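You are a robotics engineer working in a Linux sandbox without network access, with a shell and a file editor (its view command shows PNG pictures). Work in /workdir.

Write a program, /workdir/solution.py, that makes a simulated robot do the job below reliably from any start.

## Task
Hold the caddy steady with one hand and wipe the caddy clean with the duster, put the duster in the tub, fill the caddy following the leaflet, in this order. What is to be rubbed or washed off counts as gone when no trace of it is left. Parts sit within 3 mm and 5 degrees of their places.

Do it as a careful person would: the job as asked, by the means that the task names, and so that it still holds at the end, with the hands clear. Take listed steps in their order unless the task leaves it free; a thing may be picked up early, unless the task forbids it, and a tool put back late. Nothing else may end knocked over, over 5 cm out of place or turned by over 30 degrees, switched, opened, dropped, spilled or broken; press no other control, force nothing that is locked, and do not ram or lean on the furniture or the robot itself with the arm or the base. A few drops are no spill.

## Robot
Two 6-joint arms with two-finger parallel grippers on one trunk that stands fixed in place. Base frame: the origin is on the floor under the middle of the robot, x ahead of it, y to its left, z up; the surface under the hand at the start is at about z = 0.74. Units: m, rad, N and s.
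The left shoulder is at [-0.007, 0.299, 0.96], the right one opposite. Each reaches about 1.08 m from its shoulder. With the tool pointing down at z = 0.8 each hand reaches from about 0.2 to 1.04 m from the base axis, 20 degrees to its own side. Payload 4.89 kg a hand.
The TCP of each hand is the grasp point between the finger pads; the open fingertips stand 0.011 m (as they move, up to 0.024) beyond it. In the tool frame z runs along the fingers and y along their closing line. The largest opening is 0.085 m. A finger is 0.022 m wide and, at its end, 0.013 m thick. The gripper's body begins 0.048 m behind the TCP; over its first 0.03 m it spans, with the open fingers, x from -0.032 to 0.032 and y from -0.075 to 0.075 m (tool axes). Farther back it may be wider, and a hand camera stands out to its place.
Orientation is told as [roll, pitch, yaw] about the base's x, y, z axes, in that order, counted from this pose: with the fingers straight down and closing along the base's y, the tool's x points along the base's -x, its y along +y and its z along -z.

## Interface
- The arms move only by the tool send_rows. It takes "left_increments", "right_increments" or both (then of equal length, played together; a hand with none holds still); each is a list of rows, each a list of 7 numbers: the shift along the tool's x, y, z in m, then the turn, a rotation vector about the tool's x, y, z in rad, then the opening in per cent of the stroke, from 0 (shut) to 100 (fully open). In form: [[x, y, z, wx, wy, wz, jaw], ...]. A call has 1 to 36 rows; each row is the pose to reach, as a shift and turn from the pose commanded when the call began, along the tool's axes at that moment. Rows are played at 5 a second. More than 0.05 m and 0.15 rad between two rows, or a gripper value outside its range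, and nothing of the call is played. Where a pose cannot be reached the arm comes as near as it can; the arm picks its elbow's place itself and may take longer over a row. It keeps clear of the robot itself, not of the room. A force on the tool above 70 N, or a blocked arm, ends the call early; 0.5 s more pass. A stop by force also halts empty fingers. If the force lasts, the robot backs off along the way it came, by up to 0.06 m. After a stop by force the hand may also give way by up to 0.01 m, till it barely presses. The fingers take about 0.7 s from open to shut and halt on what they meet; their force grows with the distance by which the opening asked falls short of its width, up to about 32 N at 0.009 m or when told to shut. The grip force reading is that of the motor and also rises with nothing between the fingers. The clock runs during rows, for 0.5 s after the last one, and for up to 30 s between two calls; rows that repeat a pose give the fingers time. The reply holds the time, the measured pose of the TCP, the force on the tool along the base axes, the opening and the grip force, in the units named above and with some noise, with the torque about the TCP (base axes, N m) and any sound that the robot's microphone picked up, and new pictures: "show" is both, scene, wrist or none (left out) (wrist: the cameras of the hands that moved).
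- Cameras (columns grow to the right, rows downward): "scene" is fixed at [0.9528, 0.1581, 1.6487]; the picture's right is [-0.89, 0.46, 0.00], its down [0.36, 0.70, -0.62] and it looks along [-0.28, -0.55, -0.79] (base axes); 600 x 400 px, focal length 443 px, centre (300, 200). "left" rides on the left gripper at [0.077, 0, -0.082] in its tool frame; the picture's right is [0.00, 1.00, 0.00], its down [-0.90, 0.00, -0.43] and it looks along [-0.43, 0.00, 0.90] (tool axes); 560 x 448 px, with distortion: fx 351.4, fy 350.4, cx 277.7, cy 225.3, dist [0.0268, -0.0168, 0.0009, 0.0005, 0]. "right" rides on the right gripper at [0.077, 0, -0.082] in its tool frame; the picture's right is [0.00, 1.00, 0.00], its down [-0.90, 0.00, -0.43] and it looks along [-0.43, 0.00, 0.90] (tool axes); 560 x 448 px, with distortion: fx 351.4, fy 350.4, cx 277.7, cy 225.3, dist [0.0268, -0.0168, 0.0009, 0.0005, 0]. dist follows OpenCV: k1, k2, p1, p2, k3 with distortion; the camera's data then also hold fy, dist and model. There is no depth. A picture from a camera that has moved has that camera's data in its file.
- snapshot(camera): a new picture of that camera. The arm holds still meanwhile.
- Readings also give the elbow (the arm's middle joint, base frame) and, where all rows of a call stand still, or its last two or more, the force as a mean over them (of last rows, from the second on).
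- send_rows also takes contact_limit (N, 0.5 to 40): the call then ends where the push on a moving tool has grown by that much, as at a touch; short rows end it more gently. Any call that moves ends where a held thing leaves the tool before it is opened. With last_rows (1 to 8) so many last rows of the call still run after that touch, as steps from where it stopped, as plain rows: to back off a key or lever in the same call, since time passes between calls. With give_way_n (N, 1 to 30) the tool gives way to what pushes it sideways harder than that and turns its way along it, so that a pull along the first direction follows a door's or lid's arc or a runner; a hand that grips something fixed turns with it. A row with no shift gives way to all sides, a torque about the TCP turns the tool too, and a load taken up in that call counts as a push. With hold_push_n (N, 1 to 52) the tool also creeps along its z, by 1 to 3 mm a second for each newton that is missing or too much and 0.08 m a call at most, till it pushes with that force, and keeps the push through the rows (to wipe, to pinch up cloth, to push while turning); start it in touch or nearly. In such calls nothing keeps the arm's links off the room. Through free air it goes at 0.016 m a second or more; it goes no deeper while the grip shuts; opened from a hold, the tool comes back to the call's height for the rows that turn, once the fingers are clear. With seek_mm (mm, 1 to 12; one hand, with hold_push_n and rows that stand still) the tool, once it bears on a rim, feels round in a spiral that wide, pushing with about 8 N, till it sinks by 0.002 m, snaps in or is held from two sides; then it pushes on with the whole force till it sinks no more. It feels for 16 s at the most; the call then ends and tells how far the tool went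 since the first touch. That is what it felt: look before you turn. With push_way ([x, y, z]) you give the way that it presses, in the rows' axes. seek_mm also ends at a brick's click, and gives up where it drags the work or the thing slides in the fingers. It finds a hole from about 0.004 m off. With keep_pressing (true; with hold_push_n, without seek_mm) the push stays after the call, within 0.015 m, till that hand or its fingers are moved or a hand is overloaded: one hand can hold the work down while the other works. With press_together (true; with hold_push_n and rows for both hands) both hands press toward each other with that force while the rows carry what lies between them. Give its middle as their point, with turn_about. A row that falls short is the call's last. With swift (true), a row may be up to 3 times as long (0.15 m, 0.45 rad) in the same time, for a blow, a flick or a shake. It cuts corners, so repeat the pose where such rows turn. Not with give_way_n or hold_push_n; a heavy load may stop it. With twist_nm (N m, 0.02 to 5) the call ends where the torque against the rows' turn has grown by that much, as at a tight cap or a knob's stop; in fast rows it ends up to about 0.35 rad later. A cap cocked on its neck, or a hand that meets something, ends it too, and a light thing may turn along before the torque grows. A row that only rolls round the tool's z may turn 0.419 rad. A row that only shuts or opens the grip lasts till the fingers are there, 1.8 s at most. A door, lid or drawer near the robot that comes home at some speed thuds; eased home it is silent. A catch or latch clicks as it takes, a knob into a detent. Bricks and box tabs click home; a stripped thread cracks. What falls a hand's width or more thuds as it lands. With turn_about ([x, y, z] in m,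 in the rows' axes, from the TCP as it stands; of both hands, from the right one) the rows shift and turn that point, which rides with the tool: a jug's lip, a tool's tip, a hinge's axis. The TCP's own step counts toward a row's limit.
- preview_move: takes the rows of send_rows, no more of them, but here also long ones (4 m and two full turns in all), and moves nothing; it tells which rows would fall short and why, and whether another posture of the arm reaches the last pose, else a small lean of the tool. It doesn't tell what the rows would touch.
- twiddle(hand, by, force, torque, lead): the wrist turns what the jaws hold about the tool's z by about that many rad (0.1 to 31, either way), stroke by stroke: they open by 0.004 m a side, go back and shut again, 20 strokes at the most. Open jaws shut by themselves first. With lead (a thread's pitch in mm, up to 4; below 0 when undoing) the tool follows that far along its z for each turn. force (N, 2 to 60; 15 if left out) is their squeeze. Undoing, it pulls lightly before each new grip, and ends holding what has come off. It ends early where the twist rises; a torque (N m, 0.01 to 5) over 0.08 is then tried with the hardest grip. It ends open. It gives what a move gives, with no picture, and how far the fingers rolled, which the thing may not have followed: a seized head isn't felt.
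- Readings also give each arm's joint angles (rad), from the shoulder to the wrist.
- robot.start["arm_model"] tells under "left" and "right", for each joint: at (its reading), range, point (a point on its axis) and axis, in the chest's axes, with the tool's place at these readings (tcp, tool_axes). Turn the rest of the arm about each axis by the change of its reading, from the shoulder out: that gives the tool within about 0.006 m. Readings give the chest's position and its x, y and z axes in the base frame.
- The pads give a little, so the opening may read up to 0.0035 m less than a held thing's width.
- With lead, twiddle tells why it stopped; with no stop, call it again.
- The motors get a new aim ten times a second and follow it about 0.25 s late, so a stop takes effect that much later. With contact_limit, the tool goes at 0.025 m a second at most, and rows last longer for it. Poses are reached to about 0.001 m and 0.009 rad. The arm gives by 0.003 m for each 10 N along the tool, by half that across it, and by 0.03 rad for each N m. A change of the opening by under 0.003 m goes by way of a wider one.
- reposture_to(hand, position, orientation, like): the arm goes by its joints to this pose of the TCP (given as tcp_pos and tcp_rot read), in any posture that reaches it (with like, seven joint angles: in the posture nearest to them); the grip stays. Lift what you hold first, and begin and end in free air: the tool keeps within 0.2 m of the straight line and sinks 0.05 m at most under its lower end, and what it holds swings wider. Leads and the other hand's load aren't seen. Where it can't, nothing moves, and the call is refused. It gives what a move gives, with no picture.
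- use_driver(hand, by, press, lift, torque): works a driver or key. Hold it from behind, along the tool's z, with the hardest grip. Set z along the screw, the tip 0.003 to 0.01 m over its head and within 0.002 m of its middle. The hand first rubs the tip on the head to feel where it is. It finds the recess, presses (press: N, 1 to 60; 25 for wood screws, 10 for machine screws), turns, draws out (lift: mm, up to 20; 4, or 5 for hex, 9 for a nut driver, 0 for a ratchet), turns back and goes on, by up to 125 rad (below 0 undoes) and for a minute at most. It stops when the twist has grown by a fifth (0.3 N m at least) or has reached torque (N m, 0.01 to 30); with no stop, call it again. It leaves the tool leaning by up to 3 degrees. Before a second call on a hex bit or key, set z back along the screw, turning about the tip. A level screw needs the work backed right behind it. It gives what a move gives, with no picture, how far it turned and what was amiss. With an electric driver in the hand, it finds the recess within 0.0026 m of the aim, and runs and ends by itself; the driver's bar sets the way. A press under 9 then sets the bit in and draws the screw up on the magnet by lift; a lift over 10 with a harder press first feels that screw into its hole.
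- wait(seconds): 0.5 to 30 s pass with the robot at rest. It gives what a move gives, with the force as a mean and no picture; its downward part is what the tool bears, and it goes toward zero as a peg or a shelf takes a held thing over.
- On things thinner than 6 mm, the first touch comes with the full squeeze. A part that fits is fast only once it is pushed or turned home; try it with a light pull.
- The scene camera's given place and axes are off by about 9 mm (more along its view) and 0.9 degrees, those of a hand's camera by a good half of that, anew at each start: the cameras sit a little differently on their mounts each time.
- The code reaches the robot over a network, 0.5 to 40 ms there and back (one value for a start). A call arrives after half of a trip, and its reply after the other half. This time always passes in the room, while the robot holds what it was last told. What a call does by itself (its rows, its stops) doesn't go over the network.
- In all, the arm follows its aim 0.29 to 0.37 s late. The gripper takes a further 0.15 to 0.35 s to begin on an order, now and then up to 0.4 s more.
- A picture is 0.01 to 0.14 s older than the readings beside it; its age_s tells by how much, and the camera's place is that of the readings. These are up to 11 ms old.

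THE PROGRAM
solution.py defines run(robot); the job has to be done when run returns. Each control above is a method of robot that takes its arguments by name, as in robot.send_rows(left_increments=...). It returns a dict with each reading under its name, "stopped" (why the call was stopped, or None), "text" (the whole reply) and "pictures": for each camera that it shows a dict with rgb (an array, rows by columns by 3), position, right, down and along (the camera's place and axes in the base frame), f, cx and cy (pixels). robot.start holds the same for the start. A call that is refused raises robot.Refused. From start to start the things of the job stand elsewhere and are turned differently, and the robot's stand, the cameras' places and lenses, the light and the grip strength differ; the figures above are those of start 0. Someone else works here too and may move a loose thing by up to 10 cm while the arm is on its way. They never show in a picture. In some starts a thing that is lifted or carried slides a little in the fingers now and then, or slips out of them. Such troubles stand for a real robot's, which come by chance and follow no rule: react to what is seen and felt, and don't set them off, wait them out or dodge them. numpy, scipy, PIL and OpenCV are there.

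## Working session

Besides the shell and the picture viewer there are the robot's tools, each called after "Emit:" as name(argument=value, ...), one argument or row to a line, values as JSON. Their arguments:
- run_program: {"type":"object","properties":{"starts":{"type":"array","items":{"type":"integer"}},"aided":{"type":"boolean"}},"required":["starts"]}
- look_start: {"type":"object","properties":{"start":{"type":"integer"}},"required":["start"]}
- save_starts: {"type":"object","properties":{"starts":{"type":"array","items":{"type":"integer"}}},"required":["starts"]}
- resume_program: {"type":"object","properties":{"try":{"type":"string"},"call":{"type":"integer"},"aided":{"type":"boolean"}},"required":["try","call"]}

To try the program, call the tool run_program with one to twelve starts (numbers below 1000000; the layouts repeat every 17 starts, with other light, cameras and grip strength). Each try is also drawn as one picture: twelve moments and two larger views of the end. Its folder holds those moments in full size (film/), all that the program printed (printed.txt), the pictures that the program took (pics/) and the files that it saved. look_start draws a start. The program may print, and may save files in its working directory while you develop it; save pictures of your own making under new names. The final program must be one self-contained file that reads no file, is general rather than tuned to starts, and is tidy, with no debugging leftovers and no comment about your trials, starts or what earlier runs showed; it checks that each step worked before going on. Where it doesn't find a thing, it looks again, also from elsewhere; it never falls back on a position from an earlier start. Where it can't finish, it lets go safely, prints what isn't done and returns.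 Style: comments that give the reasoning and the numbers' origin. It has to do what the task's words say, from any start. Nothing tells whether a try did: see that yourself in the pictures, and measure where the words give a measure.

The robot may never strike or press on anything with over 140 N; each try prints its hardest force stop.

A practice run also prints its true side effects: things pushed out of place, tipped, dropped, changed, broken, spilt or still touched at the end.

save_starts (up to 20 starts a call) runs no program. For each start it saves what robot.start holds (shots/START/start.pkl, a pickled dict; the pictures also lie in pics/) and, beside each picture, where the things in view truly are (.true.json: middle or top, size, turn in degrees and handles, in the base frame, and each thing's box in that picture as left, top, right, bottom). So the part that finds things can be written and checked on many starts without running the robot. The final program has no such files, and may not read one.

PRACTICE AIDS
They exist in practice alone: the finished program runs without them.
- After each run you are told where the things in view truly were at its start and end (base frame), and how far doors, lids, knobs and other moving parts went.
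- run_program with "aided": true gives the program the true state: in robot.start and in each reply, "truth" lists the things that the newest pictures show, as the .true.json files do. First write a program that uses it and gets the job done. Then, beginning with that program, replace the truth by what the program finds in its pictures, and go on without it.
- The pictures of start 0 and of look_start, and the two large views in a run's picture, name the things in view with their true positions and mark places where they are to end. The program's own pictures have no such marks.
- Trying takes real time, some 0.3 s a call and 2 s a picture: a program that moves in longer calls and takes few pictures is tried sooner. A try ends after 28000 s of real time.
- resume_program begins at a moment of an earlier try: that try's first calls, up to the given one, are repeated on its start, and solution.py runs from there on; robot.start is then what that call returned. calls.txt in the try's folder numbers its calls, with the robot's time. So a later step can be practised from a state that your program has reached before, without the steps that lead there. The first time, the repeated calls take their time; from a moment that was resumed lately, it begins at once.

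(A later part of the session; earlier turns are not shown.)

Emit:
run_program(
  starts=[0,2,3,4,5,6,7,10,12,14,15,16],
  aided=true,
)

```text
start 0: the program ran to its end; ended at 378 s after 173 calls; force stops 0; side effects: none; picture: runs/015_start0/film.png
truly, at the start (base frame, m): caddy middle [0.708, -0.338, 0.781], turned -131.0 degrees; duster middle [0.883, -0.141, 0.747]; duster tub top [0.96, -0.336, 0.744], turned -134.0 degrees; pocket divider middle [0.685, -0.674, 0.783], turned -136.0 degrees; pocket divider middle [0.623, -0.733, 0.783], turned -136.0 degrees; tissue pack middle [0.525, -0.574, 0.778], turned -135.0 degrees; slotted lid middle [0.461, -0.51, 0.76], turned -135.0 degrees; sugar pot middle [0.538, -0.709, 0.797], turned -136.0 degrees; stirrer pot middle [0.665, -0.588, 0.797], turned -136.0 degrees; toothpick pot middle [0.601, -0.649, 0.797], turned -136.0 degrees; tissue tray middle [0.492, -0.541, 0.746], turned -135.0 degrees; pot tray middle [0.621, -0.669, 0.75], turned -136.0 degrees
truly, at the end (base frame, m): caddy middle [0.709, -0.338, 0.781], turned -131.0 degrees; duster middle [0.883, -0.141, 0.747]; duster tub top [0.96, -0.336, 0.744], turned -134.0 degrees; pocket divider middle [0.723, -0.569, 0.75], turned 21.0 degrees; pocket divider middle [0.619, -0.448, 0.748], turned -132.0 degrees; tissue pack middle [0.738, -0.353, 0.777], turned -131.0 degrees; slotted lid middle [0.464, -0.503, 0.76], turned -126.0 degrees; sugar pot middle [0.209, -1.533, 0.528], turned 142.0 degrees; stirrer pot middle [0.685, -0.317, 0.796], turned -132.0 degrees; toothpick pot middle [0.488, -0.564, 0.77], turned -36.0 degrees; tissue tray middle [0.492, -0.541, 0.746], turned -135.0 degrees; pot tray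 middle [0.621, -0.669, 0.75], turned -136.0 degrees

start 2: the program ran to its end; ended at 418 s after 201 calls; force stops 0; side effects: none; picture: runs/015_start2/film.png
truly, at the start (base frame, m): caddy middle [0.741, 0.253, 0.781], turned -103.0 degrees; duster middle [0.724, 0.524, 0.747]; duster tub top [0.922, 0.483, 0.744], turned -94.0 degrees; pocket divider middle [0.953, 0.008, 0.783], turned -90.0 degrees; pocket divider middle [0.953, -0.078, 0.783], turned -90.0 degrees; tissue pack middle [0.777, -0.035, 0.778], turned -90.0 degrees; slotted lid middle [0.686, -0.035, 0.76], turned -90.0 degrees; sugar pot middle [0.877, -0.123, 0.797], turned -90.0 degrees; stirrer pot middle [0.877, 0.053, 0.797], turned -90.0 degrees; toothpick pot middle [0.877, -0.035, 0.797], turned -90.0 degrees; tissue tray middle [0.73, -0.035, 0.746], turned -90.0 degrees
truly, at the end (base frame, m): caddy middle [0.741, 0.254, 0.781], turned -103.0 degrees; duster middle [0.724, 0.524, 0.747]; duster tub top [0.922, 0.483, 0.744], turned -94.0 degrees; pocket divider middle [0.805, 0.105, 0.77], turned 34.0 degrees; tissue pack middle [0.772, 0.248, 0.777], turned -103.0 degrees; slotted lid middle [0.772, 0.247, 0.823], turned -103.0 degrees; sugar pot middle [0.726, 0.334, 0.796], turned -104.0 degrees; stirrer pot middle [0.711, 0.261, 0.796], turned -103.0 degrees; toothpick pot middle [0.694, 0.189, 0.796], turned -103.0 degrees

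start 3: the program ran to its end; ended at 515 s after 227 calls; force stops 0; side effects: none; picture: runs/015_start3/film.png
truly, at the start (base frame, m): caddy middle [0.748, 0.259, 0.781], turned -92.0 degrees; duster middle [0.724, 0.524, 0.747]; duster tub top [0.91, 0.463, 0.744], turned -89.0 degrees; pocket divider middle [0.962, 0.016, 0.783], turned -92.0 degrees; pocket divider middle [0.958, -0.07, 0.783], turned -92.0 degrees; tissue pack middle [0.777, -0.035, 0.778], turned -90.0 degrees; slotted lid middle [0.686, -0.035, 0.76], turned -90.0 degrees; sugar pot middle [0.881, -0.112, 0.797], turned -92.0 degrees; stirrer pot middle [0.888, 0.064, 0.797], turned -92.0 degrees; toothpick pot middle [0.884, -0.024, 0.797], turned -92.0 degrees; tissue tray middle [0.73, -0.035, 0.746], turned -90.0 degrees; tub middle [0.91, 0.463, 0.767], turned -89.0 degrees; tea towel middle [0.754, 0.812, 0.758]
truly, at the end (base frame, m): caddy middle [0.765, 0.426, 0.781], turned -81.0 degrees; duster middle [0.709, 0.587, 0.751]; duster tub top [0.91, 0.463, 0.744], turned -89.0 degrees; pocket divider middle [0.875, 0.18, 0.742], turned -124.0 degrees; pocket divider middle [0.741, 0.385, 0.782], turned 9.0 degrees; tissue pack middle [0.888, 0.226, 0.77], turned -109.0 degrees; slotted lid middle [0.797, 0.432, 0.823], turned -81.0 degrees; sugar pot middle [0.74, 0.009, 0.771], turned 116.0 degrees; stirrer pot middle [0.734, 0.422, 0.796], turned -82.0 degrees; toothpick pot middle [0.747, 0.347, 0.796], turned -59.0 degrees
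Setback: the caddy is not where it was
Setback: the right arm was stopped: out of reach

start 4: the program ran to its end; ended at 631 s after 280 calls; force stops 0; side effects: none; picture: runs/015_start4/film.png
truly, at the start (base frame, m): caddy middle [0.758, 0.244, 0.781], turned -84.0 degrees; duster middle [0.724, 0.524, 0.747]; duster tub top [0.959, 0.438, 0.744], turned -90.0 degrees; pocket divider middle [0.953, 0.008, 0.783], turned -90.0 degrees; pocket divider middle [0.953, -0.078, 0.783], turned -90.0 degrees; tissue pack middle [0.777, -0.035, 0.778], turned -90.0 degrees; slotted lid middle [0.686, -0.035, 0.76], turned -90.0 degrees; sugar pot middle [0.877, -0.123, 0.797], turned -90.0 degrees; stirrer pot middle [0.877, 0.053, 0.797], turned -90.0 degrees; toothpick pot middle [0.877, -0.035, 0.797], turned -90.0 degrees
truly, at the end (base frame, m): caddy middle [0.758, 0.244, 0.781], turned -84.0 degrees; duster middle [0.724, 0.524, 0.747]; duster tub top [0.959, 0.438, 0.744], turned -90.0 degrees; pocket divider middle [0.731, 0.203, 0.782], turned 6.0 degrees; tissue pack middle [0.789, 0.251, 0.787], turned -84.0 degrees; slotted lid middle [0.762, 0.172, 0.83], turned -86.0 degrees; sugar pot middle [0.875, -0.122, 0.797], turned -90.0 degrees; stirrer pot middle [0.925, 0.053, 0.77], turned -76.0 degrees; toothpick pot middle [0.821, 0.044, 0.802], turned -87.0 degrees
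Setback: the tissue pack is not where it was
Setback: something is in the way of the orange pot
Setback: the orange pot was not found
Setback: the orange pot was not found
Setback: the orange pot was not found

start 5: the program ran to its end; ended at 423 s after 192 calls; force stops 0; side effects: none; picture: runs/015_start5/film.png
truly, at the start (base frame, m): caddy middle [0.726, 0.27, 0.781], turned -102.0 degrees; duster middle [0.724, 0.524, 0.747]; duster tub top [0.906, 0.471, 0.744], turned -90.0 degrees; pocket divider middle [0.953, 0.008, 0.783], turned -90.0 degrees; pocket divider middle [0.953, -0.078, 0.783], turned -90.0 degrees; tissue pack middle [0.777, -0.035, 0.778], turned -90.0 degrees; slotted lid middle [0.686, -0.035, 0.76], turned -90.0 degrees; sugar pot middle [0.877, -0.123, 0.797], turned -90.0 degrees; stirrer pot middle [0.877, 0.053, 0.797], turned -90.0 degrees; toothpick pot middle [0.877, -0.035, 0.797], turned -90.0 degrees
truly, at the end (base frame, m): caddy middle [0.726, 0.27, 0.781], turned -102.0 degrees; duster middle [0.724, 0.524, 0.747]; duster tub top [0.906, 0.471, 0.744], turned -90.0 degrees; pocket divider middle [0.699, 0.292, 0.762], turned 168.0 degrees; pocket divider middle [0.913, -0.023, 0.783], turned -89.0 degrees; tissue pack middle [0.758, 0.264, 0.777], turned -102.0 degrees; slotted lid middle [0.756, 0.264, 0.823], turned -102.0 degrees; sugar pot middle [0.888, -0.122, 0.77], turned 51.0 degrees; stirrer pot middle [0.988, 0.287, 0.765], turned 16.0 degrees; toothpick pot middle [0.68, 0.203, 0.796], turned -102.0 degrees

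start 6: the program ran to its end; ended at 433 s after 193 calls; force stops 0; side effects: none; picture: runs/015_start6/film.png
truly, at the start (base frame, m): caddy middle [0.741, 0.289, 0.781], turned -81.0 degrees; duster middle [0.724, 0.524, 0.747]; duster tub top [0.92, 0.448, 0.744], turned -91.0 degrees; pocket divider middle [0.953, 0.008, 0.783], turned -90.0 degrees; pocket divider middle [0.953, -0.078, 0.783], turned -90.0 degrees; tissue pack middle [0.777, -0.035, 0.778], turned -90.0 degrees; slotted lid middle [0.686, -0.035, 0.76], turned -90.0 degrees; sugar pot middle [0.877, -0.123, 0.797], turned -90.0 degrees; stirrer pot middle [0.877, 0.053, 0.797], turned -90.0 degrees; toothpick pot middle [0.877, -0.035, 0.797], turned -90.0 degrees; tissue tray middle [0.73, -0.035, 0.746], turned -90.0 degrees
truly, at the end (base frame, m): caddy middle [0.741, 0.29, 0.781], turned -81.0 degrees; duster middle [0.724, 0.524, 0.747]; duster tub top [0.92, 0.448, 0.744], turned -91.0 degrees; pocket divider middle [0.706, 0.322, 0.782], turned 8.0 degrees; pocket divider middle [0.781, 0.233, 0.754], turned -171.0 degrees; tissue pack middle [0.789, -0.033, 0.778], turned -90.0 degrees; slotted lid middle [0.772, 0.295, 0.823], turned -81.0 degrees; sugar pot middle [0.901, 0.024, 0.771], turned 127.0 degrees; stirrer pot middle [0.709, 0.285, 0.796], turned -80.0 degrees; toothpick pot middle [0.721, 0.212, 0.796], turned -81.0 degrees

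start 7: the program ran to its end; ended at 648 s after 295 calls; force stops 0; side effects: none; picture: runs/015_start7/film.png
truly, at the start (base frame, m): caddy middle [0.728, 0.244, 0.781], turned -73.0 degrees; duster middle [0.724, 0.524, 0.747]; duster tub top [0.915, 0.483, 0.744], turned -91.0 degrees; pocket divider middle [0.953, 0.008, 0.783], turned -90.0 degrees; pocket divider middle [0.953, -0.078, 0.783], turned -90.0 degrees; tissue pack middle [0.777, -0.035, 0.778], turned -90.0 degrees; slotted lid middle [0.686, -0.035, 0.76], turned -90.0 degrees; sugar pot middle [0.877, -0.123, 0.797], turned -90.0 degrees; stirrer pot middle [0.877, 0.053, 0.797], turned -90.0 degrees; toothpick pot middle [0.877, -0.035, 0.797], turned -90.0 degrees; tissue tray middle [0.73, -0.035, 0.746], turned -90.0 degrees
truly, at the end (base frame, m): caddy middle [0.727, 0.245, 0.781], turned -73.0 degrees; duster middle [0.724, 0.524, 0.747]; duster tub top [0.915, 0.483, 0.744], turned -91.0 degrees; pocket divider middle [0.688, 0.271, 0.782], turned -163.0 degrees; pocket divider middle [0.91, 0.072, 0.751], turned 176.0 degrees; tissue pack middle [0.759, 0.05, 0.818], turned -71.0 degrees; slotted lid middle [0.657, -0.033, 0.76], turned -113.0 degrees; sugar pot middle [0.941, -0.178, 0.773], turned -171.0 degrees; stirrer pot middle [0.698, 0.237, 0.796], turned -72.0 degrees; toothpick pot middle [0.759, -0.104, 0.771], turned -136.0 degrees
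Setback: the fingers missed the lid
Setback: the fingers missed the lid
Setback: the fingers missed the lid
Setback: the fingers missed the lid
Setback: the green pot was not found
Setback: the green pot was not found
Setback: the green pot was not found
Setback: the green pot was not found

start 10: the program ran to its end; ended at 436 s after 189 calls; force stops 0; side effects: none; picture: runs/015_start10/film.png
truly, at the start (base frame, m): caddy middle [0.756, 0.244, 0.781], turned -92.0 degrees; duster middle [0.724, 0.524, 0.747]; duster tub top [0.914, 0.464, 0.744], turned -93.0 degrees; pocket divider middle [0.961, 0.007, 0.783], turned -90.0 degrees; pocket divider middle [0.962, -0.079, 0.783], turned -90.0 degrees; tissue pack middle [0.777, -0.035, 0.778], turned -90.0 degrees; slotted lid middle [0.686, -0.035, 0.76], turned -90.0 degrees; sugar pot middle [0.886, -0.125, 0.797], turned -90.0 degrees; stirrer pot middle [0.885, 0.051, 0.797], turned -90.0 degrees; toothpick pot middle [0.886, -0.037, 0.797], turned -90.0 degrees
truly, at the end (base frame, m): caddy middle [0.756, 0.244, 0.781], turned -92.0 degrees; duster middle [0.724, 0.524, 0.747]; duster tub top [0.914, 0.464, 0.744], turned -93.0 degrees; pocket divider middle [0.727, 0.282, 0.782], turned -2.0 degrees; pocket divider middle [0.724, 0.208, 0.782], turned -2.0 degrees; tissue pack middle [0.785, 0.203, 0.821], turned -92.0 degrees; slotted lid middle [0.695, -0.012, 0.76], turned -90.0 degrees; sugar pot middle [0.884, -0.124, 0.797], turned -89.0 degrees; stirrer pot middle [0.892, 0.055, 0.797], turned -89.0 degrees; toothpick pot middle [0.88, -0.043, 0.797], turned -94.0 degrees

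start 12: the program ran to its end; ended at 511 s after 218 calls; force stops 0; side effects: caddy stirrer was dropped, not set down; caddy sugar was dropped, not set down; caddy tissues was dropped, not set down; picture: runs/015_start12/film.png
truly, at the start (base frame, m): caddy middle [0.737, 0.249, 0.781], turned -70.0 degrees; duster middle [0.724, 0.524, 0.747]; duster tub top [0.923, 0.452, 0.744], turned -90.0 degrees; pocket divider middle [0.953, 0.008, 0.783], turned -90.0 degrees; pocket divider middle [0.953, -0.078, 0.783], turned -90.0 degrees; tissue pack middle [0.777, -0.035, 0.778], turned -90.0 degrees; slotted lid middle [0.686, -0.035, 0.76], turned -90.0 degrees; sugar pot middle [0.877, -0.123, 0.797], turned -90.0 degrees; stirrer pot middle [0.877, 0.053, 0.797], turned -90.0 degrees; toothpick pot middle [0.877, -0.035, 0.797], turned -90.0 degrees; tissue tray middle [0.73, -0.035, 0.746], turned -90.0 degrees
truly, at the end (base frame, m): caddy middle [0.737, 0.25, 0.781], turned -70.0 degrees; duster middle [0.724, 0.524, 0.747]; duster tub top [0.923, 0.452, 0.744], turned -90.0 degrees; pocket divider middle [0.961, 0.153, 0.742], turned 57.0 degrees; pocket divider middle [0.721, 0.204, 0.782], turned 20.0 degrees; tissue pack middle [0.781, -0.034, 0.778], turned -90.0 degrees; slotted lid middle [0.686, -0.035, 0.76], turned -90.0 degrees; sugar pot middle [0.207, 0.057, 0.071], turned -86.0 degrees; stirrer pot middle [0.827, 0.12, 0.797], turned -47.0 degrees; toothpick pot middle [0.733, 0.168, 0.796], turned -69.0 degrees
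Setback: the fingers missed the lid
Setback: the fingers missed the lid
Setback: the fingers missed the lid
Setback: the fingers missed the lid

start 14: the program ran to its end; ended at 658 s after 299 calls; force stops 0; side effects: none; picture: runs/015_start14/film.png
truly, at the start (base frame, m): caddy middle [0.735, 0.232, 0.781], turned -97.0 degrees; duster middle [0.724, 0.524, 0.747]; duster tub top [0.917, 0.484, 0.744], turned -87.0 degrees; pocket divider middle [0.953, 0.008, 0.783], turned -90.0 degrees; pocket divider middle [0.953, -0.078, 0.783], turned -90.0 degrees; tissue pack middle [0.777, -0.035, 0.778], turned -90.0 degrees; slotted lid middle [0.686, -0.035, 0.76], turned -90.0 degrees; sugar pot middle [0.877, -0.123, 0.797], turned -90.0 degrees; stirrer pot middle [0.877, 0.053, 0.797], turned -90.0 degrees; toothpick pot middle [0.877, -0.035, 0.797], turned -90.0 degrees
truly, at the end (base frame, m): caddy middle [0.675, 0.362, 0.781], turned -99.0 degrees; duster middle [0.725, 0.542, 0.748]; duster tub top [0.917, 0.484, 0.744], turned -87.0 degrees; pocket divider middle [0.651, 0.403, 0.782], turned -9.0 degrees; pocket divider middle [0.638, 0.33, 0.782], turned -9.0 degrees; tissue pack middle [0.691, 0.149, 0.816], turned -83.0 degrees; slotted lid middle [0.67, -0.034, 0.76], turned -76.0 degrees; sugar pot middle [0.656, 0.441, 0.796], turned -98.0 degrees; stirrer pot middle [0.643, 0.368, 0.796], turned -98.0 degrees; toothpick pot middle [0.922, -0.035, 0.771], turned -90.0 degrees
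Setback: the fingers missed the lid
Setback: the fingers missed the lid
Setback: the fingers missed the lid
Setback: the fingers missed the lid
Setback: something is in the way of the purple pot
Setback: the purple pot was not found
Setback: the purple pot was not found
Setback: the purple pot was not found

start 15: the program ran to its end; ended at 452 s after 199 calls; force stops 0; side effects: none; picture: runs/015_start15/film.png
truly, at the start (base frame, m): caddy middle [0.726, 0.259, 0.781], turned -102.0 degrees; duster middle [0.724, 0.524, 0.747]; duster tub top [0.908, 0.443, 0.744], turned -87.0 degrees; pocket divider middle [0.963, 0.016, 0.783], turned -90.0 degrees; pocket divider middle [0.963, -0.07, 0.783], turned -90.0 degrees; tissue pack middle [0.779, -0.043, 0.778], turned -88.0 degrees; slotted lid middle [0.688, -0.047, 0.76], turned -88.0 degrees; sugar pot middle [0.887, -0.114, 0.797], turned -90.0 degrees; stirrer pot middle [0.887, 0.062, 0.797], turned -90.0 degrees; toothpick pot middle [0.887, -0.026, 0.797], turned -90.0 degrees; tub middle [0.908, 0.443, 0.767], turned -87.0 degrees
truly, at the end (base frame, m): caddy middle [0.726, 0.258, 0.781], turned -102.0 degrees; duster middle [0.724, 0.524, 0.747]; duster tub top [0.908, 0.443, 0.744], turned -87.0 degrees; pocket divider middle [0.903, 0.086, 0.777], turned 104.0 degrees; pocket divider middle [0.689, 0.228, 0.782], turned -12.0 degrees; tissue pack middle [0.757, 0.253, 0.777], turned -102.0 degrees; slotted lid middle [0.722, 0.021, 0.76], turned -79.0 degrees; sugar pot middle [0.82, 0.156, 0.766], turned 165.0 degrees; stirrer pot middle [0.886, 0.062, 0.797], turned -90.0 degrees; toothpick pot middle [0.698, 0.046, 0.792], turned -86.0 degrees

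start 16: the program ran to its end; ended at 407 s after 184 calls; force stops 0; side effects: caddy sugar on the floor; picture: runs/015_start16/film.png
truly, at the start (base frame, m): caddy middle [0.687, -0.334, 0.781], turned -144.0 degrees; duster middle [0.883, -0.141, 0.747]; duster tub top [0.978, -0.329, 0.744], turned -134.0 degrees; pocket divider middle [0.691, -0.679, 0.783], turned -134.0 degrees; pocket divider middle [0.631, -0.741, 0.783], turned -134.0 degrees; tissue pack middle [0.527, -0.579, 0.778], turned -132.0 degrees; slotted lid middle [0.46, -0.518, 0.76], turned -132.0 degrees; sugar pot middle [0.545, -0.72, 0.797], turned -134.0 degrees; stirrer pot middle [0.668, -0.594, 0.797], turned -134.0 degrees; toothpick pot middle [0.606, -0.657, 0.797], turned -134.0 degrees
truly, at the end (base frame, m): caddy middle [0.687, -0.334, 0.781], turned -144.0 degrees; duster middle [0.883, -0.141, 0.747]; duster tub top [0.978, -0.329, 0.744], turned -134.0 degrees; pocket divider middle [0.696, -0.461, 0.778], turned -91.0 degrees; pocket divider middle [0.626, -0.586, 0.752], turned 136.0 degrees; tissue pack middle [0.707, -0.356, 0.777], turned -145.0 degrees; slotted lid middle [0.462, -0.521, 0.76], turned -132.0 degrees; stirrer pot middle [0.812, -0.751, 0.766], turned 6.0 degrees; toothpick pot middle [0.609, -0.353, 0.796], turned -146.0 degrees; tissue tray middle [0.492, -0.548, 0.746], turned -132.0 degrees; pot tray middle [0.626, -0.676, 0.75], turned -134.0 degrees
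Setback: the tissue pack is not where it was
```

```bash
cd /workdir; for s in 3 14; do echo == $s; grep -E "DROP|Setback|reply|nudge|press|check|seek|take|(stayed|recognise|sight v[0-9]+) caddy" runs/015_start$s/log.txt | grep -v "force on the tool changed" | awk '/ caddy \(/{match($0,/caddy \([-0-9.]+ [-0-9.]+/); s=substr($0,RSTART+7,RLENGTH-7); split(s,a," "); if((a[1]-x)^2+(a[2]-y)^2<16) next; x=a[1];y=a[2]} 1' | cut -c1-150 | sed -n 4,40p; done; grep -B3 "missed the lid" runs/015_start{7,12,14}/log.txt | grep -E "feel|grip" | cut -c1-130
```

```text
== 3
[  24.8   51s c8]   sight v4 caddy (751.7 262.9 739.8 | 0.7 -0.2 -2.3) 0.95 (751.7 262.9 739.8 | 0.7 -0.2 -2.3) 0.95 (751.7 262.9 739.8 | 0.7 -0.2 -2.
[  33.5   61s c11]   sight v5 caddy (744.3 254.6 740.5 | -0.7 0.0 -2.2) 0.88 (744.3 254.6 740.6 | -0.6 0.0 -2.2) 0.88 (743.6 253.4 739.7 | 0.2 0.4 -2.
[  39.3   71s c13]   sight v6 caddy (752.0 255.0 738.1 | -0.0 -0.5 -2.3) 0.98 (752.0 255.0 738.1 | -0.0 -0.5 -2.3) 0.98 (752.0 255.0 738.1 | -0.0 -0.5
[  52.4   85s c17]   sight v7 caddy (757.3 260.2 734.2 | -0.2 -0.2 -1.6) 0.89 (757.4 260.3 734.2 | -0.2 -0.3 -1.5) 0.89 (757.4 260.3 734.2 | -0.2 -0.3
[  57.7   96s c19]   sight v8 caddy (750.3 269.0 734.4 | 0.2 -0.4 -1.4) 0.91 (751.0 266.7 735.5 | 1.3 -0.8 -1.6) 0.69
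[  66.5  109s c22]   sight v9 caddy (748.7 252.4 731.3 | -0.3 0.2 -1.4) 0.92
[  72.1  119s c24]   sight v10 caddy (755.9 259.5 732.7 | -0.2 -0.2 -1.5) 0.88 (755.8 259.5 732.8 | -0.2 -0.2 -1.5) 0.88 (755.7 259.4 732.9 | -0.3 -0.
[  85.8  143s c32] take divider
[ 100.9  162s c40]   fit v16 stayed caddy (747.5 259.8 740.0 | 0.0 0.0 -2.1) d (0.1 0.2 0.0 | 0.0 0.0 -0.1) sup 0.89 sh 0.54 col 1.00 w 0.89 sp 0.09
   check divider [ 0.  -0.   0.9] -0.0 1.0 0.29 1.0 0.31
[ 134.0  200s c57] take divider
[ 144.3  211s c63] DROP divider 8 22
[ 182.3  251s c78] take tissue pack
[ 201.8  273s c86] DROP tissue pack 9 16
[ 239.7  313s c101] take lid
[ 262.4  349s c111] seek_caddy left
[ 265.2  354s c113]   fit v32 recognise caddy (753.7 262.7 740.0 | 0.0 0.0 0.3) d (5.7 3.6 0.0 | 0.0 0.0 2.0) sup 0.18 sh 0.28 col 0.99 w 0.18 sp 0.57
[ 265.2  354s c113]   fit v32 stayed caddy (747.4 260.4 740.0 | 0.0 0.0 -3.1) d (-0.5 1.1 0.0 | 0.0 0.0 -1.5) sup 0.13 sh 0.34 col 0.99 w 0.13 sp 0.52
[ 265.2  354s c113]   sight v32 caddy
[ 268.8  361s c115]   sight v33 caddy
Setback: the caddy is not where it was
[ 287.7  385s c123]   sight v34 caddy
[ 290.1  390s c125]   sight v35 caddy (764.9 426.3 740.0 | 0.0 0.0 9.4) 0.75
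[ 302.1  406s c130] take lid
   check lid [-0.7  0.3 -0. ] -0.4 0.83 0.98 1.0 0.13
[ 352.5  473s c154] take purple pot
Setback: the right arm was stopped: out of reach
[ 364.5  486s c157] take purple pot
[ 384.8  510s c165] DROP purple pot 17 20
[ 387.9  519s c167]   reply send_rows None ['heard']
[ 415.6  549s c178] take orange pot
   check orange pot [-0.7  0.2 -0. ] -0.0 0.87 0.9 0.74 0.11
[ 462.2  611s c204] take green pot
[ 483.0  636s c212] DROP green pot 7 27
[ 484.1  641s c214]   reply send_rows None ['heard']
== 14
[  11.7   35s c4]   sight v2 caddy (736.6 225.8 735.2 | -0.8 0.2 -8.0) 0.74 (736.7 225.7 735.2 | -0.8 0.2 -8.0) 0.73 (735.1 227.2 737.0 | -0.9 1.1 -8.
[  21.6   50s c8]   sight v4 caddy (741.4 234.7 734.7 | 0.1 -0.3 -8.2) 0.76 (741.5 234.7 734.7 | 0.1 -0.3 -8.2) 0.76 (741.4 234.7 734.7 | 0.1 -0.3 -8.
[  30.2   64s c11]   sight v5 caddy (728.3 228.7 735.3 | 0.6 0.7 -8.3) 0.77 (728.9 229.6 736.0 | -0.2 0.4 -8.2) 0.76 (731.4 232.6 738.7 | -1.8 -0.7 -7
[  36.3   74s c13]   sight v6 caddy (736.3 226.2 733.1 | -0.5 -0.1 -7.9) 0.97 (736.3 226.2 733.1 | -0.5 -0.1 -7.9) 0.97 (735.8 225.5 734.5 | 0.3 0.1 -
[  54.5   98s c19]   sight v8 caddy (740.8 233.3 741.7 | -0.1 -0.4 -7.9) 0.85 (740.7 233.3 741.7 | -0.1 -0.4 -7.9) 0.85 (740.8 233.3 741.7 | -0.1 -0.4
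[  63.1  108s c22]   sight v9 caddy (730.9 228.9 740.0 | -0.2 0.3 -7.8) 0.92 (731.0 228.9 740.0 | -0.2 0.3 -7.8) 0.92 (730.9 228.9 740.0 | -0.2 0.3 -7
[  68.8  116s c24]   sight v10 caddy (738.1 227.5 740.2 | -0.1 0.1 -7.8) 0.91 (738.1 227.5 740.2 | -0.1 0.1 -7.8) 0.91
[  81.7  136s c32] take divider
[  96.7  155s c40]   fit v16 stayed caddy (735.8 231.8 740.0 | 0.0 0.0 -7.7) d (0.1 0.0 0.0 | 0.0 0.0 -0.1) sup 0.87 sh 0.51 col 1.00 w 0.87 sp 0.09
   check divider [-0.  -0.   0.6] -0.0 1.0 0.29 1.0 0.32
[ 129.8  191s c57] take divider
   check divider [ 0.   0.  -4.6] 0.0 0.88 0.25 1.0 0.35
[ 175.4  249s c81] take tissue pack
[ 194.8  269s c89] DROP tissue pack 6 15
[ 230.8  309s c103] take lid
Setback: the fingers missed the lid
[ 260.9  345s c115] take lid
Setback: the fingers missed the lid
[ 289.3  379s c127] take lid
Setback: the fingers missed the lid
[ 317.6  412s c139] take lid
Setback: the fingers missed the lid
[ 346.3  445s c151] take purple pot
[ 362.1  480s c159] seek_caddy right
[ 370.8  494s c161]   sight v40 caddy (676.0 362.1 740.0 | 0.0 0.0 -9.4) 0.82
[ 373.5  499s c163]   reply send_rows None ['right hand out of reach, approached as f']
Setback: something is in the way of the purple pot
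[ 379.1  509s c165]   reply send_rows None ['right hand out of reach, approached as f']
[ 382.8  511s c166]   reply send_rows None ['right hand out of reach, approached as f']
Setback: the purple pot was not found
Setback: the purple pot was not found
Setback: the purple pot was not found
[ 564.9  737s c251] take orange pot
   check orange pot [-1.1  0.1 -0. ] -0.0 0.91 0.89 0.76 0.11
[ 608.3  793s c274] take green pot
   check green pot [-0.1  0.1 -0. ] -0.0 0.94 0.91 1.0 0.11
runs/015_start7/log.txt-[ 256.3  332s c112]   feel True err [ 0.3 -0.3  6.3] F [-1.0, -0.1, 0.7]
runs/015_start7/log.txt-[ 257.1  333s c113]   grip 0.074 0.0745 0.2
runs/015_start7/log.txt-[ 285.1  366s c124]   feel True err [-0.2 -1.9  5.1] F [-0.5, -0.2, 0.5]
runs/015_start7/log.txt-[ 286.0  367s c125]   grip 0.074 0.0745 0.0
runs/015_start7/log.txt-[ 314.0  400s c136]   feel True err [ 1.3 -0.9  5.1] F [0.1, -0.3, 0.8]
runs/015_start7/log.txt-[ 314.9  402s c137]   grip 0.074 0.0745 0.0
runs/015_start7/log.txt-[ 343.2  434s c148]   feel True err [0.8 0.2 4.4] F [-0.1, -0.6, 0.5]
runs/015_start7/log.txt-[ 344.0  435s c149]   grip 0.074 0.0745 0.1
runs/015_start12/log.txt-[ 268.4  356s c111]   feel True err [0.6 0.2 6.1] F [0.3, 0.1, 0.6]
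runs/015_start12/log.txt-[ 269.3  357s c112]   grip 0.074 0.0747 0.7
runs/015_start12/log.txt-[ 297.1  387s c123]   feel True err [ 0.7 -0.5  6.2] F [1.2, -0.5, 1.2]
runs/015_start12/log.txt-[ 297.9  388s c124]   grip 0.074 0.075 0.7
runs/015_start12/log.txt-[ 326.1  420s c135]   feel True err [ 1.3 -0.6  6.3] F [-0.1, 0.6, 1.3]
runs/015_start12/log.txt-[ 326.9  421s c136]   grip 0.074 0.0753 1.7
runs/015_start12/log.txt-[ 355.0  456s c147]   feel True err [ 1.1 -0.2  6.2] F [0.1, -0.4, 0.9]
runs/015_start12/log.txt-[ 355.8  457s c148]   grip 0.074 0.0748 0.9
runs/015_start14/log.txt-[ 247.3  329s c109]   feel True err [ 1.2 -0.8 18.1] F [-1.0, 0.0, 1.2]
runs/015_start14/log.txt-[ 248.2  330s c110]   grip 0.074 0.0741 0.0
runs/015_start14/log.txt-[ 275.7  362s c121]   feel True err [-0.1 -0.5 18.2] F [0.2, -0.3, 1.2]
runs/015_start14/log.txt-[ 276.5  363s c122]   grip 0.074 0.0741 0.2
runs/015_start14/log.txt-[ 304.0  395s c133]   feel True err [ 0.9  0.1 18.2] F [-0.7, 0.1, 0.9]
runs/015_start14/log.txt-[ 304.9  396s c134]   grip 0.074 0.0741 0.1
runs/015_start14/log.txt-[ 332.4  429s c145]   feel True err [ 0.7 -0.5 17.7] F [-0.9, -0.7, 1.0]
runs/015_start14/log.txt-[ 333.3  431s c146]   grip 0.074 0.0741 0.0
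```

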